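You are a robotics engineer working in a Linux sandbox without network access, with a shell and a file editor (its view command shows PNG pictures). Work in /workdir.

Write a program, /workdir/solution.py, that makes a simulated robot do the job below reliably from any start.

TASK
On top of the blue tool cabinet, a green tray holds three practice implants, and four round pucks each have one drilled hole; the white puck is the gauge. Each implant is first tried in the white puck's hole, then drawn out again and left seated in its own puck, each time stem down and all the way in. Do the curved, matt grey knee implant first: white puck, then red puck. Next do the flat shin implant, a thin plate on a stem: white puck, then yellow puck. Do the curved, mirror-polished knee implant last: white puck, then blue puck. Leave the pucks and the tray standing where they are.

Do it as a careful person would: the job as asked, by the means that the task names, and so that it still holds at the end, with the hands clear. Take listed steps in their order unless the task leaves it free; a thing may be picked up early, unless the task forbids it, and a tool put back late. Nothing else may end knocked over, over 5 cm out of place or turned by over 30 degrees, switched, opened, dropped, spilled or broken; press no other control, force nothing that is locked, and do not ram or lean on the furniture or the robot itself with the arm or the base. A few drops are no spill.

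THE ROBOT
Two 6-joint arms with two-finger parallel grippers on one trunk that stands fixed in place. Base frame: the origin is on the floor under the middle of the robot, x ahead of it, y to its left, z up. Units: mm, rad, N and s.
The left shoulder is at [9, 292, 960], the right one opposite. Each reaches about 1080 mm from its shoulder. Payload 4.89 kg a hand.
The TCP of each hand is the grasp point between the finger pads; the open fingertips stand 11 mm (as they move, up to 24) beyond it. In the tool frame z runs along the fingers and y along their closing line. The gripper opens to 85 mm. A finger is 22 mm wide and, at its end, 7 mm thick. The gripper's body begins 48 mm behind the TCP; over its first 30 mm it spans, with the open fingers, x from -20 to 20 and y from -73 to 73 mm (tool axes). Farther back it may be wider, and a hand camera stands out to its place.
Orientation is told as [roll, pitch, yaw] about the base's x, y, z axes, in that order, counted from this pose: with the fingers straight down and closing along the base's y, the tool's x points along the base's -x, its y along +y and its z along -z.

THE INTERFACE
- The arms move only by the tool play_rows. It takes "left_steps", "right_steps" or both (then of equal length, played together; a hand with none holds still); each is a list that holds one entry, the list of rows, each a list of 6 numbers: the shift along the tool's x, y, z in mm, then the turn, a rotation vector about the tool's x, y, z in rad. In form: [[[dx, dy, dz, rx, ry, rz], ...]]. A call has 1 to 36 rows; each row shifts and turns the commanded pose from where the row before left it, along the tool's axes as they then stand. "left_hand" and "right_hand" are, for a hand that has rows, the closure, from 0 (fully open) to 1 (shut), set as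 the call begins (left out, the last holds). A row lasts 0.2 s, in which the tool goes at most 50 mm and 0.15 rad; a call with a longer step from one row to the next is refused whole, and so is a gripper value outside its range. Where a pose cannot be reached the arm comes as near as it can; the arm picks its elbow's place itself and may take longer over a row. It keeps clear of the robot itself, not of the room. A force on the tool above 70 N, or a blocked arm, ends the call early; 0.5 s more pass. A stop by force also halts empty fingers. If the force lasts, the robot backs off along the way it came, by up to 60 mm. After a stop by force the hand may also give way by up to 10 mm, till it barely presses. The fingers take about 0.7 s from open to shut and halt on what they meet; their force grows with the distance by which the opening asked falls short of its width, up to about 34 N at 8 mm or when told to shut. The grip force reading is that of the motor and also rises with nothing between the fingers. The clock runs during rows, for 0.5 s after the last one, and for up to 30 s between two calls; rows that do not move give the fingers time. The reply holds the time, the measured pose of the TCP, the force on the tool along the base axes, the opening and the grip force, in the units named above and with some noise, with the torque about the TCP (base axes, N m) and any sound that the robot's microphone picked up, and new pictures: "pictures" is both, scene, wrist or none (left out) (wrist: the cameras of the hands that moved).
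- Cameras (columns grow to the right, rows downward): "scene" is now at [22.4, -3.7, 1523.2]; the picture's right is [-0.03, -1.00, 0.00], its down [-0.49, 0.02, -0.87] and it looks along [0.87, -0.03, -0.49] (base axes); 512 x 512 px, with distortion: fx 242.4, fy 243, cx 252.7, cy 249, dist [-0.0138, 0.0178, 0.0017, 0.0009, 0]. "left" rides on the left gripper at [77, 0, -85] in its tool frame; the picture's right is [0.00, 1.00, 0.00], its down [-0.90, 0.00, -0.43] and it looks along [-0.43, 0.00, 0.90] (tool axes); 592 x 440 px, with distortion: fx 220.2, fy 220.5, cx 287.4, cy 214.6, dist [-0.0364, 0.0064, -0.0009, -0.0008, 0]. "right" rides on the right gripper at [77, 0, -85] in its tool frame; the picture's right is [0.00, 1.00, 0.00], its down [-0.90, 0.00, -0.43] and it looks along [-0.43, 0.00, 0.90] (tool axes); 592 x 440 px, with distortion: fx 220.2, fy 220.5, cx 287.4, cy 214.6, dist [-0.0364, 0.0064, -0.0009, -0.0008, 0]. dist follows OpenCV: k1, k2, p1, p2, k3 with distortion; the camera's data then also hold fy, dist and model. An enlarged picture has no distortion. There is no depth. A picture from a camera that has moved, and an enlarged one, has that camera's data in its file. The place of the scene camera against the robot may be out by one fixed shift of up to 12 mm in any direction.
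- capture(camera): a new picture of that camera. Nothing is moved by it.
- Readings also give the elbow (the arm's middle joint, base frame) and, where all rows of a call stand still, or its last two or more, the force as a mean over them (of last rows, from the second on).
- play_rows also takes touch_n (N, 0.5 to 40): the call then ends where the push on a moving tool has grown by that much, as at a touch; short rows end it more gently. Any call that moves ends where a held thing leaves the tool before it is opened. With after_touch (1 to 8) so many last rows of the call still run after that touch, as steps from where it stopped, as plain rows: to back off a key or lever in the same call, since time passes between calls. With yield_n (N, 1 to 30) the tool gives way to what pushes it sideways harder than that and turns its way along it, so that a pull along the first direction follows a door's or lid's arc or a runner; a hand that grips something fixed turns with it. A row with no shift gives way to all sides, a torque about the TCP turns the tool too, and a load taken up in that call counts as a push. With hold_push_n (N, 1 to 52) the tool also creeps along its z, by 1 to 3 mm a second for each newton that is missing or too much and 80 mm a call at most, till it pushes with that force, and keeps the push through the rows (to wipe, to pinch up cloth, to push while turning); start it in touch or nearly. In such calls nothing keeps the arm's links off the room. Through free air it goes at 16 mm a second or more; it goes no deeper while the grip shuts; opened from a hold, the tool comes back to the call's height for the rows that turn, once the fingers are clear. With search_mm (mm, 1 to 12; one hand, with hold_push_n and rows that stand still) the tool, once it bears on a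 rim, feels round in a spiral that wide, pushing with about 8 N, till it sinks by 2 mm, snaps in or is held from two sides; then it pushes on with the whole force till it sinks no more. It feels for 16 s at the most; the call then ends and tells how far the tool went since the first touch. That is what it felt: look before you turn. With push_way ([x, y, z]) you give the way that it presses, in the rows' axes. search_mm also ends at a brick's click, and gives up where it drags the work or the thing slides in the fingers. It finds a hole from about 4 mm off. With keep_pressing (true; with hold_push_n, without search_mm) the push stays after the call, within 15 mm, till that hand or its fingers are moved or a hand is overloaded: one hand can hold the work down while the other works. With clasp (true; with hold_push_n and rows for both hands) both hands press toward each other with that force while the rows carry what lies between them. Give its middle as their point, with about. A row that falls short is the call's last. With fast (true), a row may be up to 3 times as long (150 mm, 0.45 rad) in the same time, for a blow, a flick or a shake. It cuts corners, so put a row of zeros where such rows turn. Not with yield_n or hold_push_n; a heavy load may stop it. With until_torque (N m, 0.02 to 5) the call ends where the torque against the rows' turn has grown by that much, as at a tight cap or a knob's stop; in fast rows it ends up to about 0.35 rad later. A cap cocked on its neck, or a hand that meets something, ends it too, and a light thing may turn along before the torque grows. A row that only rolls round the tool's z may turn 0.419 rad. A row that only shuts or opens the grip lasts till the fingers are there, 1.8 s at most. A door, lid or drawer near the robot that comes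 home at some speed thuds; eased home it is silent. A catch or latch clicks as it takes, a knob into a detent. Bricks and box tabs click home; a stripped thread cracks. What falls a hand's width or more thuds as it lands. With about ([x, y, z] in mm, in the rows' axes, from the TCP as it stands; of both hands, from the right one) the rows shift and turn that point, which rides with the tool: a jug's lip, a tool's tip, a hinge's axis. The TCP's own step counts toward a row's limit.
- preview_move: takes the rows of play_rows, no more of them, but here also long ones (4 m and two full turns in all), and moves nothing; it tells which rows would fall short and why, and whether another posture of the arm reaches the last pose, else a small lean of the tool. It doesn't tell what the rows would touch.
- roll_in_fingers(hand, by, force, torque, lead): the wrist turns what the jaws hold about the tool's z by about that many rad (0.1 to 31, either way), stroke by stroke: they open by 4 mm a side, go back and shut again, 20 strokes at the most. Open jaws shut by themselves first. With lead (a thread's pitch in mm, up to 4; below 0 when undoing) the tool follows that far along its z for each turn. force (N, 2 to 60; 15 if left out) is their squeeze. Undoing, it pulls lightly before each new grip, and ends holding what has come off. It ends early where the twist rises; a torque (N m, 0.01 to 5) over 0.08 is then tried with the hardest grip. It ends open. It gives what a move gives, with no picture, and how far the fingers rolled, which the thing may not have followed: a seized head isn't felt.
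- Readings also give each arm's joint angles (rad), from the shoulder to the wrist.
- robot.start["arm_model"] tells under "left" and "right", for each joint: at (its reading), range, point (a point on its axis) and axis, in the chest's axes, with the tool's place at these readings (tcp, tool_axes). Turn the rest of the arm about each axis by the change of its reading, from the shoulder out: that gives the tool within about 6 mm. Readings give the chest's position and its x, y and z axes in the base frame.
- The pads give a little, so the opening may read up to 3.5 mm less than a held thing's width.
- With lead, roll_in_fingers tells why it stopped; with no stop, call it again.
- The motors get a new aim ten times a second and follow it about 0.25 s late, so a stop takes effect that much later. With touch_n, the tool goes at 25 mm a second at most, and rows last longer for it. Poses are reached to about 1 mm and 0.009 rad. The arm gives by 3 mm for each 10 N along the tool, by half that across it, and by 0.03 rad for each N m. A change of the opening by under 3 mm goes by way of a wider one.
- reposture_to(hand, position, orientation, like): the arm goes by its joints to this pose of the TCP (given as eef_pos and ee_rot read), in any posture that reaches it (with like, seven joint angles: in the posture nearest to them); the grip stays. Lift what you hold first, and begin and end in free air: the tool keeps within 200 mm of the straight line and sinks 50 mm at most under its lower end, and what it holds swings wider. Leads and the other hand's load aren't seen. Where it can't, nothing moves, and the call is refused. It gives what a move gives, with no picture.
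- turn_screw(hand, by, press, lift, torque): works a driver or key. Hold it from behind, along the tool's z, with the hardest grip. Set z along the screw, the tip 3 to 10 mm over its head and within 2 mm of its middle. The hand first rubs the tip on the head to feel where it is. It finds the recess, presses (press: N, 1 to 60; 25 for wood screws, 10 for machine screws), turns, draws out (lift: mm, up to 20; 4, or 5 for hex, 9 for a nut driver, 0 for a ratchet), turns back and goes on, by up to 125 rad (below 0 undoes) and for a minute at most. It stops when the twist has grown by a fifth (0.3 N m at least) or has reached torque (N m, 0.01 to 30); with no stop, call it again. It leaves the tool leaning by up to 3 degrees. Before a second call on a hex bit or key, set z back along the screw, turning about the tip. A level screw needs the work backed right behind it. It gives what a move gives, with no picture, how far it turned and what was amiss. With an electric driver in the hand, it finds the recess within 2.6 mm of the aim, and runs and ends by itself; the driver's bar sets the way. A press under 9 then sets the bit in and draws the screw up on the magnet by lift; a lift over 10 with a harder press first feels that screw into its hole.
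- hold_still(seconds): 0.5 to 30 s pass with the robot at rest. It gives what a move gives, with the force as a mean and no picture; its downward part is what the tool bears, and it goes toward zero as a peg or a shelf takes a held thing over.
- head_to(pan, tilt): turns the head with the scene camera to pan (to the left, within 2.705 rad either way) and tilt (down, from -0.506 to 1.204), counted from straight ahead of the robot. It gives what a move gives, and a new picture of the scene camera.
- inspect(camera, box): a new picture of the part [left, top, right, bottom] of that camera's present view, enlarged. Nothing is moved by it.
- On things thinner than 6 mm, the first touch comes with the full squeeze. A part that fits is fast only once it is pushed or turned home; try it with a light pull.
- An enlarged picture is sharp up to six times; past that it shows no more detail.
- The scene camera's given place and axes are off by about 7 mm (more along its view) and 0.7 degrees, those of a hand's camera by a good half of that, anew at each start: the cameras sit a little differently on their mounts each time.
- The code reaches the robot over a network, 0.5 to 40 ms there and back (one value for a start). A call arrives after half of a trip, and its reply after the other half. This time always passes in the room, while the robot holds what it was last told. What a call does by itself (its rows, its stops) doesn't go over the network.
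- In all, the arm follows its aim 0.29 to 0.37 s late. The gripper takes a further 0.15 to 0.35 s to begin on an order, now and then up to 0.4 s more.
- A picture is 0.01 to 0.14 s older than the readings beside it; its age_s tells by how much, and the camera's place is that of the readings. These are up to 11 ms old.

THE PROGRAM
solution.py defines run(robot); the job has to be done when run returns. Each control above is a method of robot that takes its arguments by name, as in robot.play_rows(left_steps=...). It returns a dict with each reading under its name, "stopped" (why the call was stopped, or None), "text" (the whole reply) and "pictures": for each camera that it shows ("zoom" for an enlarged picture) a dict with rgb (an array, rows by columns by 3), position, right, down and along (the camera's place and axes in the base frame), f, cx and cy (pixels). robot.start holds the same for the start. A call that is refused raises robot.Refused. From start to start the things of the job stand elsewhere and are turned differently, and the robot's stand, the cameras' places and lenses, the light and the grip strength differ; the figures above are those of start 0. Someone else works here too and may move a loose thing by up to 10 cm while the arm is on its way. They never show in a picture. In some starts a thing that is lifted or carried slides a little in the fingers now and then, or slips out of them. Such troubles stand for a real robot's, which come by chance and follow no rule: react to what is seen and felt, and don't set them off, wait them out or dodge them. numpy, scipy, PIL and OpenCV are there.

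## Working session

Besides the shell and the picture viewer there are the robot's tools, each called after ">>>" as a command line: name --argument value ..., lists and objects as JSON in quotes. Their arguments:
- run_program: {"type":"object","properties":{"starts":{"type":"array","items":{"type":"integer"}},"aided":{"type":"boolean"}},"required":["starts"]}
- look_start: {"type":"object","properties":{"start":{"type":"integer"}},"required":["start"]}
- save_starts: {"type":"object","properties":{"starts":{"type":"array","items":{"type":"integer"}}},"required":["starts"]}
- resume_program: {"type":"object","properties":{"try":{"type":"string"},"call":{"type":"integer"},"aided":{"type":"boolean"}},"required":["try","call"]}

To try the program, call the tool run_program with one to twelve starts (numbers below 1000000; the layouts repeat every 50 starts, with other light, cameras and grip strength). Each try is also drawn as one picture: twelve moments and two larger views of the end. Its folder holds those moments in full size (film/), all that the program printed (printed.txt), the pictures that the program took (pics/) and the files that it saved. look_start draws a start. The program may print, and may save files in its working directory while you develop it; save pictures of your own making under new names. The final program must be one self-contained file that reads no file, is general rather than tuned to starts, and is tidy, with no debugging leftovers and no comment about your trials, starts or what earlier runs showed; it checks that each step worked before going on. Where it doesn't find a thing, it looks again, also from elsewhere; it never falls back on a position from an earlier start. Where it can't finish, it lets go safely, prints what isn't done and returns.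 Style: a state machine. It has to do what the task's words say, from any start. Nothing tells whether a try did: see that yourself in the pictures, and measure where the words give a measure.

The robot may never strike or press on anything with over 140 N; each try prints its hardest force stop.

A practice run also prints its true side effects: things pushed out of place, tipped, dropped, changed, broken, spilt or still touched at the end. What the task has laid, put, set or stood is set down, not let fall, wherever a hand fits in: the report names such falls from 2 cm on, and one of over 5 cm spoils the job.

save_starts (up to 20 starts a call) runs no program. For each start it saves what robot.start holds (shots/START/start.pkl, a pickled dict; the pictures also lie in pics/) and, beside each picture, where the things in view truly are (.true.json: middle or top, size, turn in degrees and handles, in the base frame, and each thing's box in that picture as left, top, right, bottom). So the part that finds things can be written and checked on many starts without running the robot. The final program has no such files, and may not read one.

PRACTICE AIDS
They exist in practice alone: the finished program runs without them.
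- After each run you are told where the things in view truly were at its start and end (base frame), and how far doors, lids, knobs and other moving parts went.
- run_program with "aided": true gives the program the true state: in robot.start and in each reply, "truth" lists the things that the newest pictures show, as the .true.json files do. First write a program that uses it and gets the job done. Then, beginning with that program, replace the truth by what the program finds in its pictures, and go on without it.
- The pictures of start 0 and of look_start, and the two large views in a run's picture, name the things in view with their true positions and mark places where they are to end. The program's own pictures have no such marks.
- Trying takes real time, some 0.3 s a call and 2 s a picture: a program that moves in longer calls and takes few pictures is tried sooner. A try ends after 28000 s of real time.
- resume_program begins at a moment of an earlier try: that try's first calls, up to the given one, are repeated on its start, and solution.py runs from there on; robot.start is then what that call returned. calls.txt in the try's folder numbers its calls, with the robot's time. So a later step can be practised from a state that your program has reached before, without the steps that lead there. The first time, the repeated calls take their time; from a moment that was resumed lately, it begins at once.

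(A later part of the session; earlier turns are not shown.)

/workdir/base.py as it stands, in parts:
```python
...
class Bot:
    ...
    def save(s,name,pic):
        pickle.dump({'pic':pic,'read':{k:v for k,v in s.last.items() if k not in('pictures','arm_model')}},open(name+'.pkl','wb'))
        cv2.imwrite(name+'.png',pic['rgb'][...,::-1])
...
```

>>> run_program --starts '[42,43,44,45,46,47,48,49]'

```text
start 42: the program ran to its end; ended at 266 s after 192 calls; force stops 0; side effects: none; picture: runs/028_start42/film.png
truly, at the start (base frame, mm): matt knee implant middle [548.0, -235.0, 1007.0], turned 90.0 degrees; white puck socket top [585.0, 128.0, 980.0], turned 122.0 degrees; red puck socket top [799.0, -155.0, 980.0], turned -150.0 degrees; flat shin implant middle [634.0, -150.0, 994.0], turned 90.0 degrees; yellow puck socket top [772.0, -18.0, 980.0], turned -179.0 degrees; polished knee implant middle [548.0, -65.0, 1007.0], turned 90.0 degrees; blue puck socket top [669.0, 272.0, 980.0], turned -103.0 degrees; socket tray middle [590.0, -150.0, 977.0], turned 90.0 degrees; carrier puck middle [585.0, 128.0, 983.0], turned 122.0 degrees; carrier puck middle [799.0, -155.0, 983.0], turned -150.0 degrees; carrier puck middle [772.0, -18.0, 983.0], turned -179.0 degrees; top tool cabinet drawer middle [610.0, 0.0, 863.0], slid to 0.0 (shut 0.0, open 375.0)
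truly, at the end (base frame, mm): matt knee implant middle [799.0, -155.0, 1019.0], turned 120.0 degrees; white puck socket top [585.0, 128.0, 980.0], turned 122.0 degrees; red puck socket top [799.0, -155.0, 980.0], turned -150.0 degrees; flat shin implant middle [772.0, -17.0, 1006.0], turned 139.0 degrees; yellow puck socket top [772.0, -18.0, 980.0], turned -179.0 degrees; polished knee implant middle [670.0, 273.0, 1019.0], turned 80.0 degrees; blue puck socket top [669.0, 272.0, 980.0], turned -103.0 degrees; big spanner middle [480.0, -590.0, 885.0], turned -178.0 degrees
truly, parts that move: top tool cabinet drawer slides from 0 (shut) to 375 (open) mm: 0 at the start, 0 to 0 on the way, 0 at the end; second tool cabinet drawer slides from 0 (shut) to 375 (open) mm: 0 at the start, 0 to 0 on the way, 0 at the end; third tool cabinet drawer slides from 0 (shut) to 375 (open) mm: 0 at the start, 0 to 0 on the way, 0 at the end; second socket switch turns from -7 (shut) to 7 (open) degrees: 7 at the start, 7 to 7 on the way, 7 at the end
The matt knee is seated in the white puck.
The matt knee is seated in the red puck.
The shin is seated in the white puck.
The shin is seated in the yellow puck.
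The polished knee is seated in the white puck.
The polished knee is seated in the blue puck.

start 43: the program ran to its end; ended at 320 s after 236 calls; force stops 0; side effects: none; picture: runs/028_start43/film.png
truly, at the start (base frame, mm): matt knee implant middle [642.0, -235.0, 1007.0], turned 90.0 degrees; white puck socket top [637.0, 141.0, 980.0], turned 36.0 degrees; red puck socket top [877.0, -213.0, 980.0], turned -165.0 degrees; flat shin implant middle [728.0, -150.0, 994.0], turned 90.0 degrees; yellow puck socket top [861.0, 22.0, 980.0], turned -155.0 degrees; polished knee implant middle [642.0, -65.0, 1007.0], turned 90.0 degrees; blue puck socket top [802.0, 200.0, 980.0], turned -69.0 degrees; carrier puck middle [637.0, 141.0, 983.0], turned 36.0 degrees
truly, at the end (base frame, mm): matt knee implant middle [877.0, -212.0, 1019.0], turned 110.0 degrees; white puck socket top [635.0, 142.0, 980.0], turned 36.0 degrees; red puck socket top [877.0, -213.0, 980.0], turned -165.0 degrees; flat shin implant middle [861.0, 22.0, 1006.0], turned 41.0 degrees; yellow puck socket top [860.0, 22.0, 980.0], turned -155.0 degrees; polished knee implant middle [803.0, 201.0, 1019.0], turned 80.0 degrees; blue puck socket top [803.0, 200.0, 980.0], turned -69.0 degrees; big spanner middle [480.0, -590.0, 885.0], turned -178.0 degrees
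truly, parts that move: top tool cabinet drawer slides from 0 (shut) to 375 (open) mm: 0 at the start, 0 to 0 on the way, 0 at the end; second tool cabinet drawer slides from 0 (shut) to 375 (open) mm: 0 at the start, 0 to 0 on the way, 0 at the end; third tool cabinet drawer slides from 0 (shut) to 375 (open) mm: 0 at the start, 0 to 0 on the way, 0 at the end; socket switch turns from -7 (shut) to 7 (open) degrees: -7 at the start, -7 to -7 on the way, -7 at the end; second socket switch turns from -7 (shut) to 7 (open) degrees: 7 at the start, 7 to 7 on the way, 7 at the end
The matt knee is seated in the white puck.
The matt knee is seated in the red puck.
The shin is seated in the white puck.
The shin is seated in the yellow puck.
The polished knee is seated in the white puck.
The polished knee is seated in the blue puck.

start 44: the program ran to its end; ended at 288 s after 191 calls; force stops 0; side effects: none; picture: runs/028_start44/film.png
truly, at the start (base frame, mm): matt knee implant middle [578.0, -152.0, 1007.0], turned 90.0 degrees; white puck socket top [576.0, 241.0, 980.0], turned -121.0 degrees; red puck socket top [874.0, -90.0, 980.0], turned 174.0 degrees; flat shin implant middle [664.0, -67.0, 994.0], turned 90.0 degrees; yellow puck socket top [839.0, 98.0, 980.0], turned -179.0 degrees; polished knee implant middle [578.0, 18.0, 1007.0], turned 90.0 degrees; blue puck socket top [746.0, 310.0, 980.0], turned 162.0 degrees; carrier puck middle [576.0, 241.0, 983.0], turned -121.0 degrees; socket tray middle [620.0, -67.0, 977.0], turned 90.0 degrees; carrier puck middle [746.0, 310.0, 983.0], turned 162.0 degrees
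truly, at the end (base frame, mm): matt knee implant middle [874.0, -90.0, 1019.0], turned 120.0 degrees; white puck socket top [575.0, 241.0, 980.0], turned -121.0 degrees; red puck socket top [874.0, -90.0, 980.0], turned 174.0 degrees; flat shin implant middle [840.0, 99.0, 1006.0], turned 149.0 degrees; yellow puck socket top [839.0, 98.0, 980.0], turned -179.0 degrees; polished knee implant middle [746.0, 311.0, 1019.0], turned 89.0 degrees; blue puck socket top [746.0, 310.0, 980.0], turned 162.0 degrees; big spanner middle [480.0, -540.0, 885.0], turned -178.0 degrees
truly, parts that move: top tool cabinet drawer slides from 0 (shut) to 375 (open) mm: 0 at the start, 0 to 0 on the way, 0 at the end; second tool cabinet drawer slides from 0 (shut) to 375 (open) mm: 0 at the start, 0 to 0 on the way, 0 at the end; third tool cabinet drawer slides from 0 (shut) to 375 (open) mm: 0 at the start, 0 to 0 on the way, 0 at the end; socket switch turns from -7 (shut) to 7 (open) degrees: -7 at the start, -7 to -7 on the way, -7 at the end; second socket switch turns from -7 (shut) to 7 (open) degrees: 7 at the start, 7 to 7 on the way, 7 at the end
The matt knee is seated in the white puck.
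The matt knee is seated in the red puck.
The shin is seated in the white puck.
The shin is seated in the yellow puck.
The polished knee is seated in the white puck.
The polished knee is seated in the blue puck.

start 45: the program ran to its end; ended at 285 s after 196 calls; force stops 0; side effects: none; picture: runs/028_start45/film.png
truly, at the start (base frame, mm): matt knee implant middle [489.0, -235.0, 1007.0], turned 90.0 degrees; white puck socket top [545.0, 117.0, 980.0], turned 103.0 degrees; red puck socket top [719.0, -193.0, 980.0], turned -89.0 degrees; flat shin implant middle [575.0, -150.0, 994.0], turned 90.0 degrees; yellow puck socket top [708.0, 1.0, 980.0], turned -94.0 degrees; polished knee implant middle [489.0, -65.0, 1007.0], turned 90.0 degrees; blue puck socket top [648.0, 239.0, 980.0], turned 6.0 degrees; carrier puck middle [545.0, 117.0, 983.0], turned 103.0 degrees; socket tray middle [531.0, -150.0, 977.0], turned 90.0 degrees; carrier puck middle [648.0, 239.0, 983.0], turned 6.0 degrees; carrier puck middle [708.0, 1.0, 983.0], turned -94.0 degrees; top tool cabinet drawer middle [560.0, 0.0, 863.0], slid to 0.0 (shut 0.0, open 375.0)
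truly, at the end (base frame, mm): matt knee implant middle [719.0, -193.0, 1019.0], turned 120.0 degrees; white puck socket top [543.0, 118.0, 980.0], turned 103.0 degrees; red puck socket top [719.0, -193.0, 980.0], turned -89.0 degrees; flat shin implant middle [710.0, 0.0, 1006.0], turned 52.0 degrees; yellow puck socket top [708.0, 1.0, 980.0], turned -94.0 degrees; polished knee implant middle [648.0, 238.0, 1019.0], turned 90.0 degrees; blue puck socket top [648.0, 239.0, 980.0], turned 6.0 degrees; big spanner middle [430.0, -590.0, 885.0], turned -178.0 degrees
truly, parts that move: top tool cabinet drawer slides from 0 (shut) to 375 (open) mm: 0 at the start, 0 to 0 on the way, 0 at the end; second tool cabinet drawer slides from 0 (shut) to 375 (open) mm: 0 at the start, 0 to 0 on the way, 0 at the end; third tool cabinet drawer slides from 0 (shut) to 375 (open) mm: 0 at the start, 0 to 0 on the way, 0 at the end; socket switch turns from -7 (shut) to 7 (open) degrees: -7 at the start, -7 to -7 on the way, -7 at the end; second socket switch turns from -7 (shut) to 7 (open) degrees: 7 at the start, 7 to 7 on the way, 7 at the end
The matt knee is seated in the white puck.
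The matt knee is seated in the red puck.
The shin is seated in the white puck.
The shin is seated in the yellow puck.
The polished knee is seated in the white puck.
The polished knee is seated in the blue puck.

start 46: the program ran to its end; ended at 412 s after 237 calls; force stops 0; side effects: none; picture: runs/028_start46/film.png
truly, at the start (base frame, mm): matt knee implant middle [578.0, -152.0, 1007.0], turned 90.0 degrees; white puck socket top [608.0, 251.0, 980.0], turned 35.0 degrees; red puck socket top [858.0, -96.0, 980.0], turned -4.0 degrees; flat shin implant middle [664.0, -67.0, 994.0], turned 90.0 degrees; yellow puck socket top [845.0, 44.0, 980.0], turned -27.0 degrees; polished knee implant middle [578.0, 18.0, 1007.0], turned 90.0 degrees; blue puck socket top [806.0, 318.0, 980.0], turned -138.0 degrees; carrier puck middle [608.0, 251.0, 983.0], turned 35.0 degrees; socket tray middle [620.0, -67.0, 977.0], turned 90.0 degrees
truly, at the end (base frame, mm): matt knee implant middle [857.0, -96.0, 1019.0], turned 60.0 degrees; white puck socket top [607.0, 251.0, 980.0], turned 35.0 degrees; red puck socket top [857.0, -96.0, 980.0], turned -4.0 degrees; flat shin implant middle [845.0, 45.0, 1006.0], turned 150.0 degrees; yellow puck socket top [845.0, 44.0, 980.0], turned -27.0 degrees; polished knee implant middle [807.0, 317.0, 1019.0], turned 70.0 degrees; blue puck socket top [806.0, 318.0, 980.0], turned -138.0 degrees; big spanner middle [480.0, -540.0, 885.0], turned -178.0 degrees
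truly, parts that move: top tool cabinet drawer slides from 0 (shut) to 375 (open) mm: 0 at the start, 0 to 0 on the way, 0 at the end; second tool cabinet drawer slides from 0 (shut) to 375 (open) mm: 0 at the start, 0 to 0 on the way, 0 at the end; third tool cabinet drawer slides from 0 (shut) to 375 (open) mm: 0 at the start, 0 to 0 on the way, 0 at the end
The matt knee is seated in the white puck.
The matt knee is seated in the red puck.
The shin is seated in the white puck.
The shin is seated in the yellow puck.
carry: the polished knee has left the fingers
lay_down: the polished knee has left the fingers
The polished knee is seated in the white puck.
The polished knee is seated in the blue puck.

start 47: the program ran to its end; ended at 272 s after 185 calls; force stops 0; side effects: none; picture: runs/028_start47/film.png
truly, at the start (base frame, mm): matt knee implant middle [628.0, -205.0, 1007.0], turned 90.0 degrees; white puck socket top [586.0, 148.0, 980.0], turned 117.0 degrees; red puck socket top [864.0, -185.0, 980.0], turned 102.0 degrees; flat shin implant middle [714.0, -120.0, 994.0], turned 90.0 degrees; yellow puck socket top [878.0, -14.0, 980.0], turned 117.0 degrees; polished knee implant middle [628.0, -35.0, 1007.0], turned 90.0 degrees; blue puck socket top [753.0, 256.0, 980.0], turned 79.0 degrees; carrier puck middle [586.0, 148.0, 983.0], turned 117.0 degrees; carrier puck middle [753.0, 256.0, 983.0], turned 79.0 degrees; socket tray middle [670.0, -120.0, 977.0], turned 90.0 degrees; top tool cabinet drawer middle [660.0, 0.0, 863.0], slid to 0.0 (shut 0.0, open 375.0)
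truly, at the end (base frame, mm): matt knee implant middle [864.0, -186.0, 1019.0], turned 120.0 degrees; white puck socket top [586.0, 150.0, 980.0], turned 117.0 degrees; red puck socket top [864.0, -185.0, 980.0], turned 102.0 degrees; flat shin implant middle [879.0, -15.0, 1006.0], turned 40.0 degrees; yellow puck socket top [877.0, -14.0, 980.0], turned 116.0 degrees; polished knee implant middle [753.0, 255.0, 1019.0], turned 80.0 degrees; blue puck socket top [753.0, 256.0, 980.0], turned 79.0 degrees
truly, parts that move: top tool cabinet drawer slides from 0 (shut) to 375 (open) mm: 0 at the start, 0 to 0 on the way, 0 at the end; second tool cabinet drawer slides from 0 (shut) to 375 (open) mm: 0 at the start, 0 to 0 on the way, 0 at the end; third tool cabinet drawer slides from 0 (shut) to 375 (open) mm: 0 at the start, 0 to 0 on the way, 0 at the end; socket switch turns from -7 (shut) to 7 (open) degrees: -7 at the start, -7 to -7 on the way, -7 at the end; second socket switch turns from -7 (shut) to 7 (open) degrees: 7 at the start, 7 to 7 on the way, 7 at the end
The matt knee is seated in the white puck.
The matt knee is seated in the red puck.
The shin is seated in the white puck.
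The shin is seated in the yellow puck.
The polished knee is seated in the white puck.
The polished knee is seated in the blue puck.

start 48: the program ran to its end; ended at 271 s after 192 calls; force stops 0; side effects: none; picture: runs/028_start48/film.png
truly, at the start (base frame, mm): matt knee implant middle [528.0, -179.0, 1007.0], turned 90.0 degrees; white puck socket top [550.0, 186.0, 980.0], turned 90.0 degrees; red puck socket top [770.0, -114.0, 980.0], turned 90.0 degrees; flat shin implant middle [614.0, -94.0, 994.0], turned 90.0 degrees; yellow puck socket top [749.0, 22.0, 980.0], turned -174.0 degrees; polished knee implant middle [528.0, -9.0, 1007.0], turned 90.0 degrees; blue puck socket top [687.0, 220.0, 980.0], turned 106.0 degrees; carrier puck middle [550.0, 186.0, 983.0], turned 90.0 degrees; carrier puck middle [687.0, 220.0, 983.0], turned 106.0 degrees; socket tray middle [570.0, -94.0, 977.0], turned 90.0 degrees; top tool cabinet drawer middle [560.0, 0.0, 863.0], slid to 0.0 (shut 0.0, open 375.0); carrier puck middle [749.0, 22.0, 983.0], turned -174.0 degrees
truly, at the end (base frame, mm): matt knee implant middle [771.0, -113.0, 1019.0], turned 130.0 degrees; white puck socket top [548.0, 185.0, 980.0], turned 90.0 degrees; red puck socket top [770.0, -114.0, 980.0], turned 90.0 degrees; flat shin implant middle [749.0, 24.0, 1006.0], turned 139.0 degrees; yellow puck socket top [749.0, 22.0, 980.0], turned -174.0 degrees; polished knee implant middle [687.0, 220.0, 1019.0], turned 80.0 degrees; blue puck socket top [687.0, 220.0, 980.0], turned 106.0 degrees; big spanner middle [430.0, -590.0, 885.0], turned -178.0 degrees
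truly, parts that move: top tool cabinet drawer slides from 0 (shut) to 375 (open) mm: 0 at the start, 0 to 0 on the way, 0 at the end; second tool cabinet drawer slides from 0 (shut) to 375 (open) mm: 0 at the start, 0 to 0 on the way, 0 at the end; third tool cabinet drawer slides from 0 (shut) to 375 (open) mm: 0 at the start, 0 to 0 on the way, 0 at the end; socket switch turns from -7 (shut) to 7 (open) degrees: -7 at the start, -7 to -7 on the way, -7 at the end; second socket switch turns from -7 (shut) to 7 (open) degrees: 7 at the start, 7 to 7 on the way, 7 at the end
The matt knee is seated in the white puck.
The matt knee is seated in the red puck.
The shin is seated in the white puck.
The shin is seated in the yellow puck.
The polished knee is seated in the white puck.
The polished knee is seated in the blue puck.

start 49: the program ran to its end; ended at 281 s after 196 calls; force stops 0; side effects: none; picture: runs/028_start49/film.png
truly, at the start (base frame, mm): matt knee implant middle [649.0, -235.0, 1007.0], turned 90.0 degrees; white puck socket top [695.0, 142.0, 980.0], turned -131.0 degrees; red puck socket top [929.0, -99.0, 980.0], turned -113.0 degrees; flat shin implant middle [735.0, -150.0, 994.0], turned 90.0 degrees; yellow puck socket top [881.0, 30.0, 980.0], turned 90.0 degrees; polished knee implant middle [649.0, -65.0, 1007.0], turned 90.0 degrees; blue puck socket top [807.0, 286.0, 980.0], turned 118.0 degrees; carrier puck middle [695.0, 142.0, 983.0], turned -131.0 degrees; carrier puck middle [807.0, 286.0, 983.0], turned 118.0 degrees; socket tray middle [691.0, -150.0, 977.0], turned 90.0 degrees; top tool cabinet drawer middle [660.0, 0.0, 863.0], slid to 0.0 (shut 0.0, open 375.0)
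truly, at the end (base frame, mm): matt knee implant middle [928.0, -101.0, 1019.0], turned 110.0 degrees; white puck socket top [692.0, 141.0, 980.0], turned -131.0 degrees; red puck socket top [928.0, -100.0, 980.0], turned -113.0 degrees; flat shin implant middle [880.0, 29.0, 1006.0], turned 32.0 degrees; yellow puck socket top [880.0, 30.0, 980.0], turned 90.0 degrees; polished knee implant middle [808.0, 286.0, 1019.0], turned 80.0 degrees; blue puck socket top [806.0, 286.0, 980.0], turned 118.0 degrees
truly, parts that move: top tool cabinet drawer slides from 0 (shut) to 375 (open) mm: 0 at the start, 0 to 0 on the way, 0 at the end; second tool cabinet drawer slides from 0 (shut) to 375 (open) mm: 0 at the start, 0 to 0 on the way, 0 at the end; third tool cabinet drawer slides from 0 (shut) to 375 (open) mm: 0 at the start, 0 to 0 on the way, 0 at the end; socket switch turns from -7 (shut) to 7 (open) degrees: -7 at the start, -7 to -7 on the way, -7 at the end; second socket switch turns from -7 (shut) to 7 (open) degrees: 7 at the start, 7 to 7 on the way, 7 at the end
The matt knee is seated in the white puck.
The matt knee is seated in the red puck.
The shin is seated in the white puck.
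The shin is seated in the yellow puck.
The polished knee is seated in the white puck.
The polished knee is seated in the blue puck.
```

View /workdir/runs/028_start46/film.png

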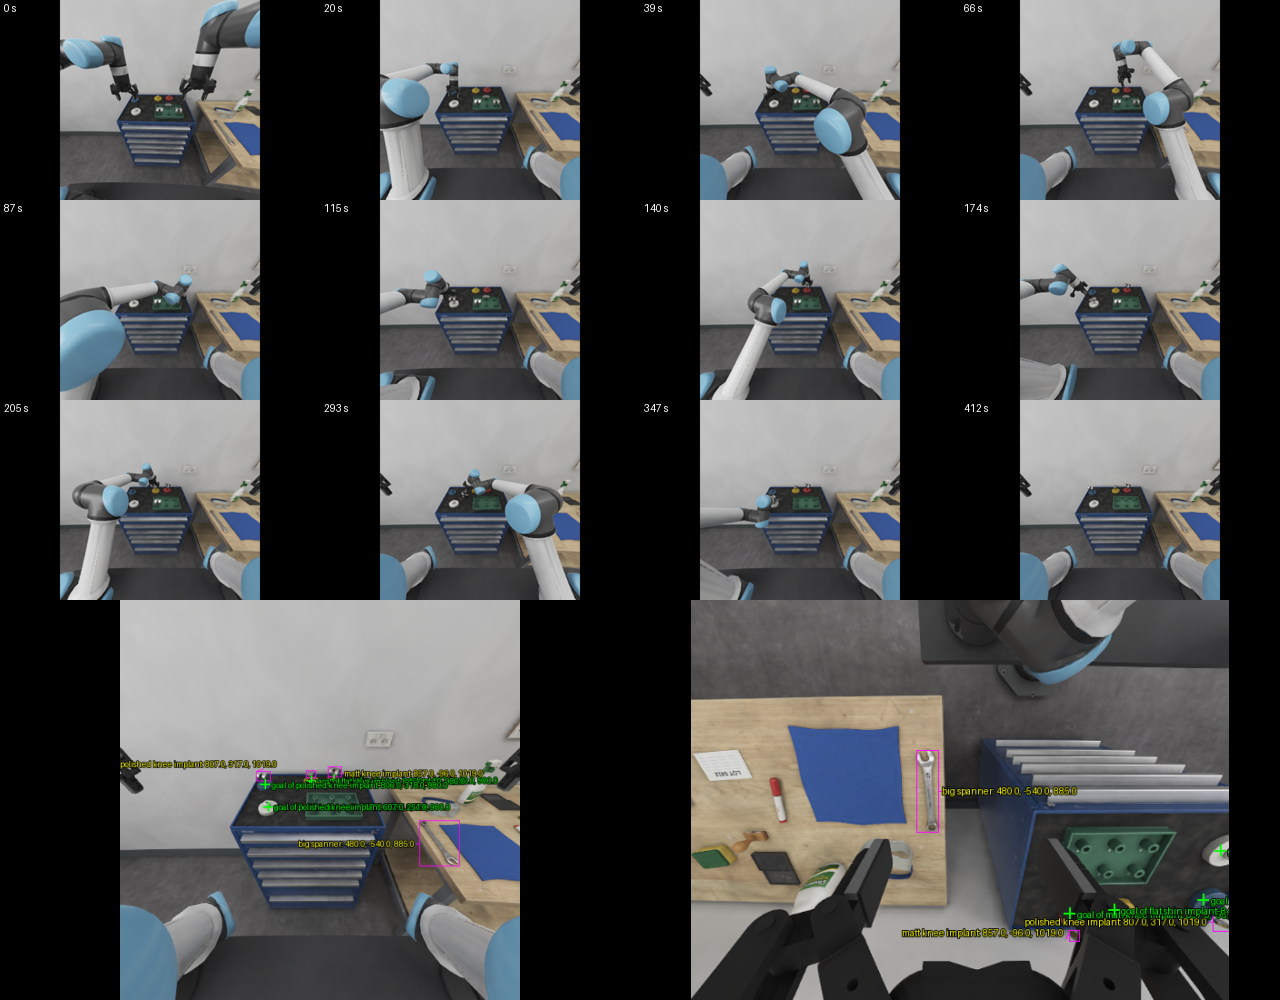

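```bash
cd /workdir; cat runs/028_start42/pics/$(ls runs/028_start42/pics | grep zoom.json | tail -1) | head -c 900; echo; ls runs/028_start42/pics | grep png | tr '\n' ' '; echo; for s in 30 31 32 33 35 36 37 38 39 40 41; do echo $s $(grep -vc "is seated" runs/027_start$s/printed.txt) $(grep -c "^The .* is seated" runs/027_start$s/printed.txt) $(grep -v "^The .* is seated" runs/027_start$s/printed.txt | tr '\n' ';'); done; cat mont.py
```

```text
{"position": [541.6, 296.9, 1150.0], "right": [0.1846, 0.9828, 0.0063], "down": [0.6373, -0.1246, 0.7604], "along": [0.7482, -0.1363, -0.6494], "f": 839.7, "cx": 277.7, "cy": 279.9, "age_s": 0.091}
000_left.png 000_right.png 000_scene.png 004_scene.png 006_left.png 009_zoom.png 011_zoom.png 014_zoom.png 016_zoom.png 020_right.png 023_zoom.png 025_zoom.png 028_zoom.png 030_zoom.png 033_right.png 035_zoom.png 036_right.png 037_zoom.png 038_zoom.png 041_zoom.png 045_zoom.png 051_zoom.png 054_zoom.png 055_zoom.png 057_zoom.png 059_zoom.png 060_zoom.png 075_zoom.png 078_zoom.png 082_zoom.png 087_zoom.png 090_zoom.png 091_zoom.png 093_zoom.png 095_zoom.png 096_zoom.png 102_zoom.png 106_zoom.png 111_zoom.png 116_zoom.png 118_zoom.png 119_zoom.png 121_zoom.png 123_zoom.png 124_zoom.png 134_zoom.png 137_zoom.png 140_zoom.png 145_zoom.png 147_zoom.png 148_zoom.png 151_zoom.png 153_zoom.png 154_zoom.png 161_zoom.png 164_zoom.png 167_zoom.png 174_zoom.png 176_zoom.png 177_zoom.png 180_zoom.png 182_zoom.png 183_zoom.png 189_zoom.png 193_zoom.png 196_zoom.png 202_zoom.png 204_zoom.png 205_zoom.png 207_zoom.png 209_zoom.png 210_zoom.png 219_zoom.png 222_zoom.png 
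30 0 6
31 0 6
32 0 6
33 0 6
35 0 6
36 0 6
37 1 6 lift: the polished knee has left the fingers;
38 0 6
39 2 6 lift: the matt knee has left the fingers;lift: the polished knee has left the fingers;
40 0 6
41 0 6
import sys
from PIL import Image, ImageDraw
out=sys.argv[1]; cols=int(sys.argv[2]); fs=sys.argv[3:]
ims=[Image.open(f).convert('RGB') for f in fs]
w=max(i.width for i in ims); h=max(i.height for i in ims)
W=Image.new('RGB',(w*cols,h*((len(ims)+cols-1)//cols)))
for k,i in enumerate(ims):
    ImageDraw.Draw(i).text((3,3),'/'.join(fs[k].split('/')[-2:]),fill=(255,255,0))
    W.paste(i,((k%cols)*w,(k//cols)*h))
W.save(out)
```

```bash
cd /workdir && python mont.py tmp_rel42.png 3 runs/028_start42/pics/{078,137,193,106,164,222}_zoom.png && python - <<'E'
import glob
from PIL import Image, ImageDraw
W=Image.new('RGB',(5*400,2*240))
for k,s in enumerate(range(40,50)):
    f=sorted(glob.glob(f'runs/02[78]_start{s}/film/*.png'))[-1]
    im=Image.open(f).convert('RGB'); w,h=im.size
    c=im.crop((int(w*.27),int(h*.36),int(w*.69),int(h*.76))).resize((400,240),Image.LANCZOS)
    ImageDraw.Draw(c).text((3,3),str(s),fill=(255,0,0))
    W.paste(c,((k%5)*400,(k//5)*240))
W.save('tmp_ends.png')
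E
md5sum solution.py runs/028_start49/solution.py; grep -nE "open\(|truth|pickle|#D|log\(|show\(|start [0-9]" solution.py | head; python -m pyflakes solution.py 2>&1 | head
```

```text
08679741e54ff348256b40866d3e41ba  solution.py
08679741e54ff348256b40866d3e41ba  runs/028_start49/solution.py
311:        return cv2.GaussianBlur(np.log(self.rgb.astype(np.float32) + 30), (0, 0), 0.8)
python3.13: No module named pyflakes
```

View /workdir/tmp_rel42.png

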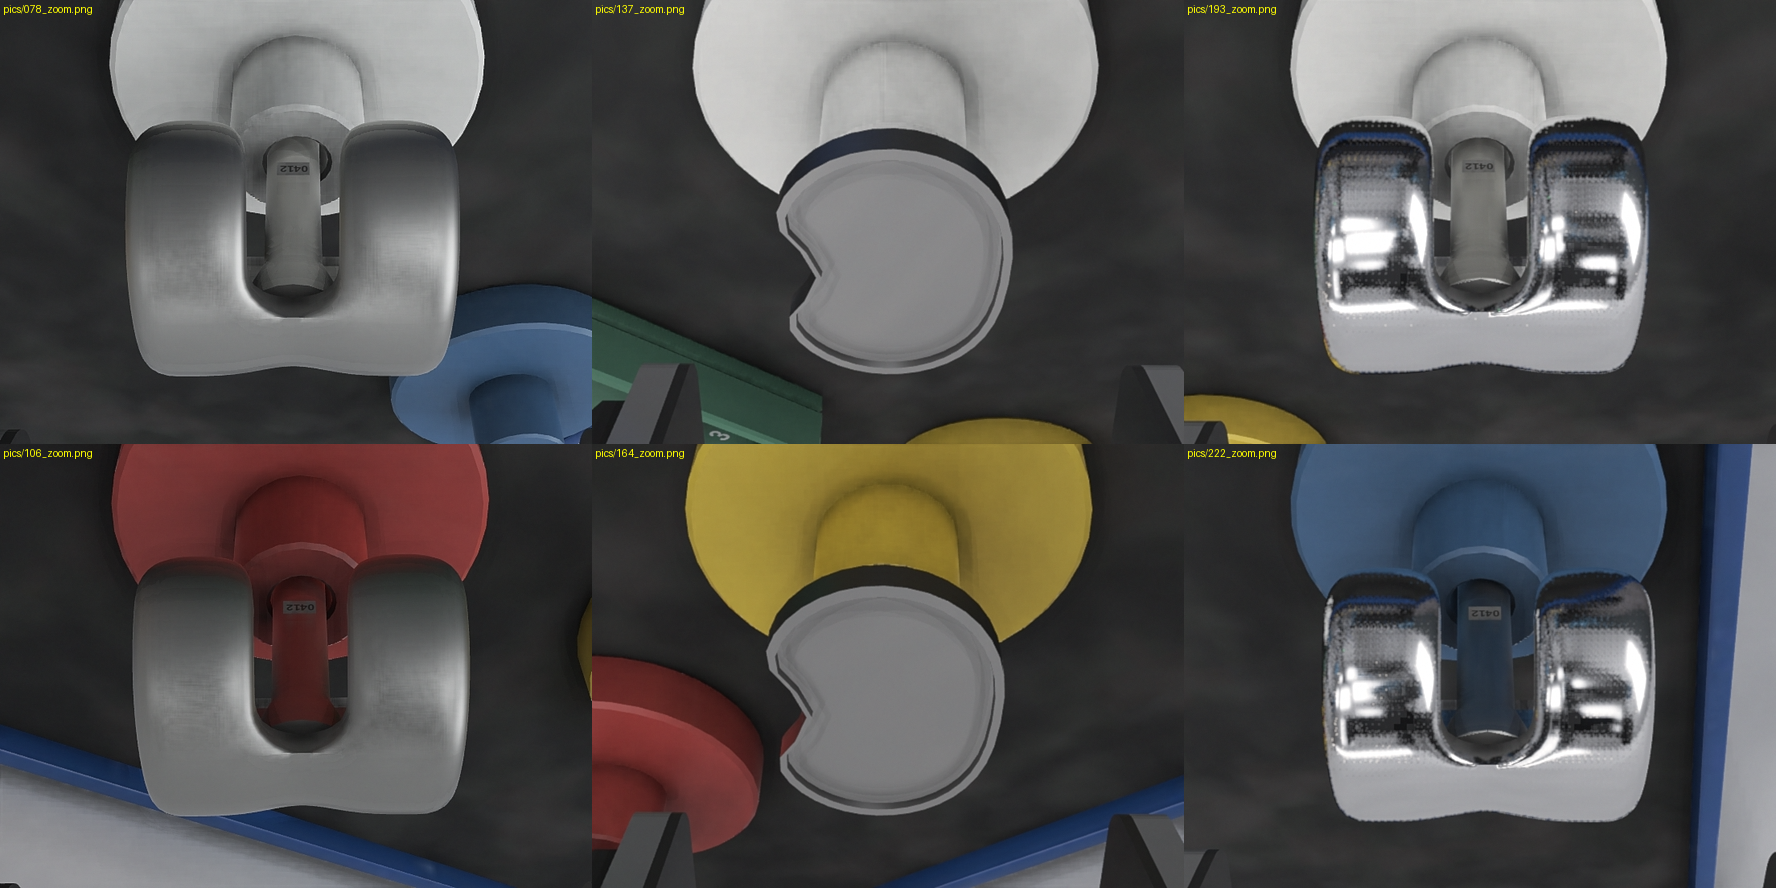

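View /workdir/tmp_ends.png

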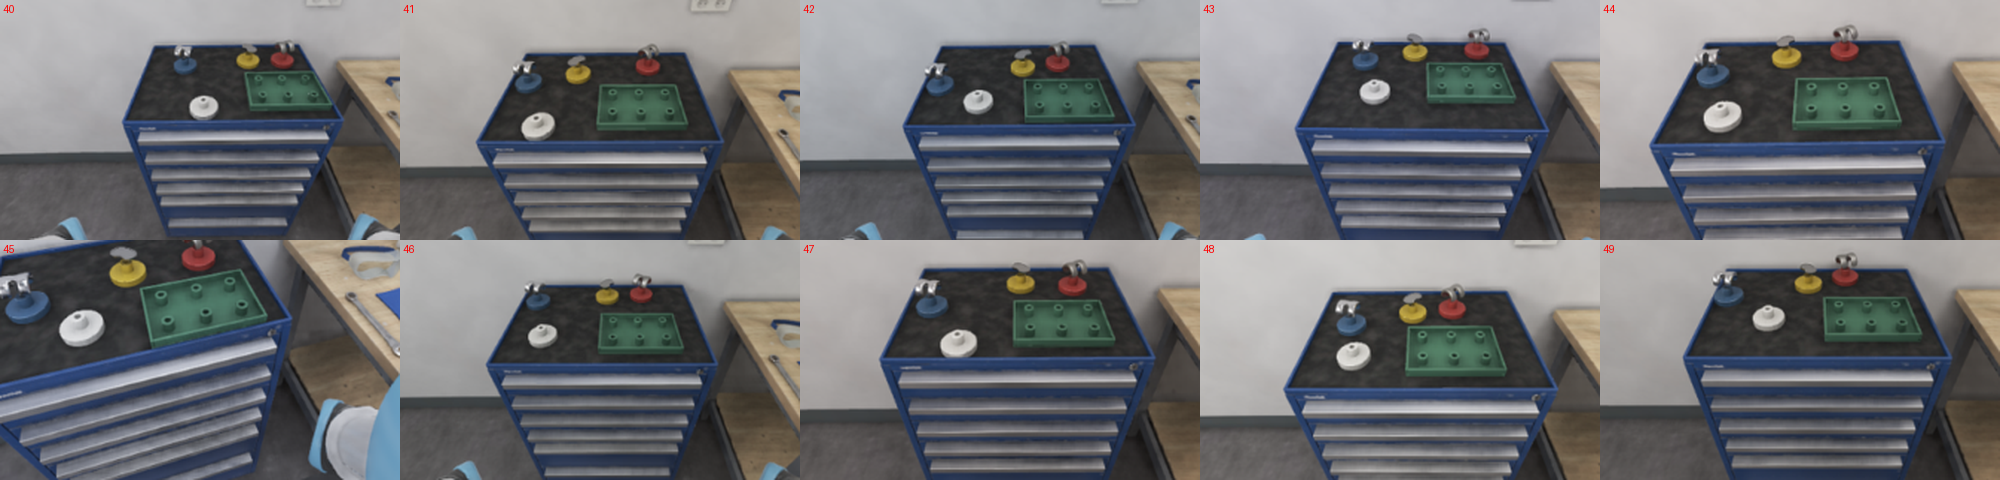

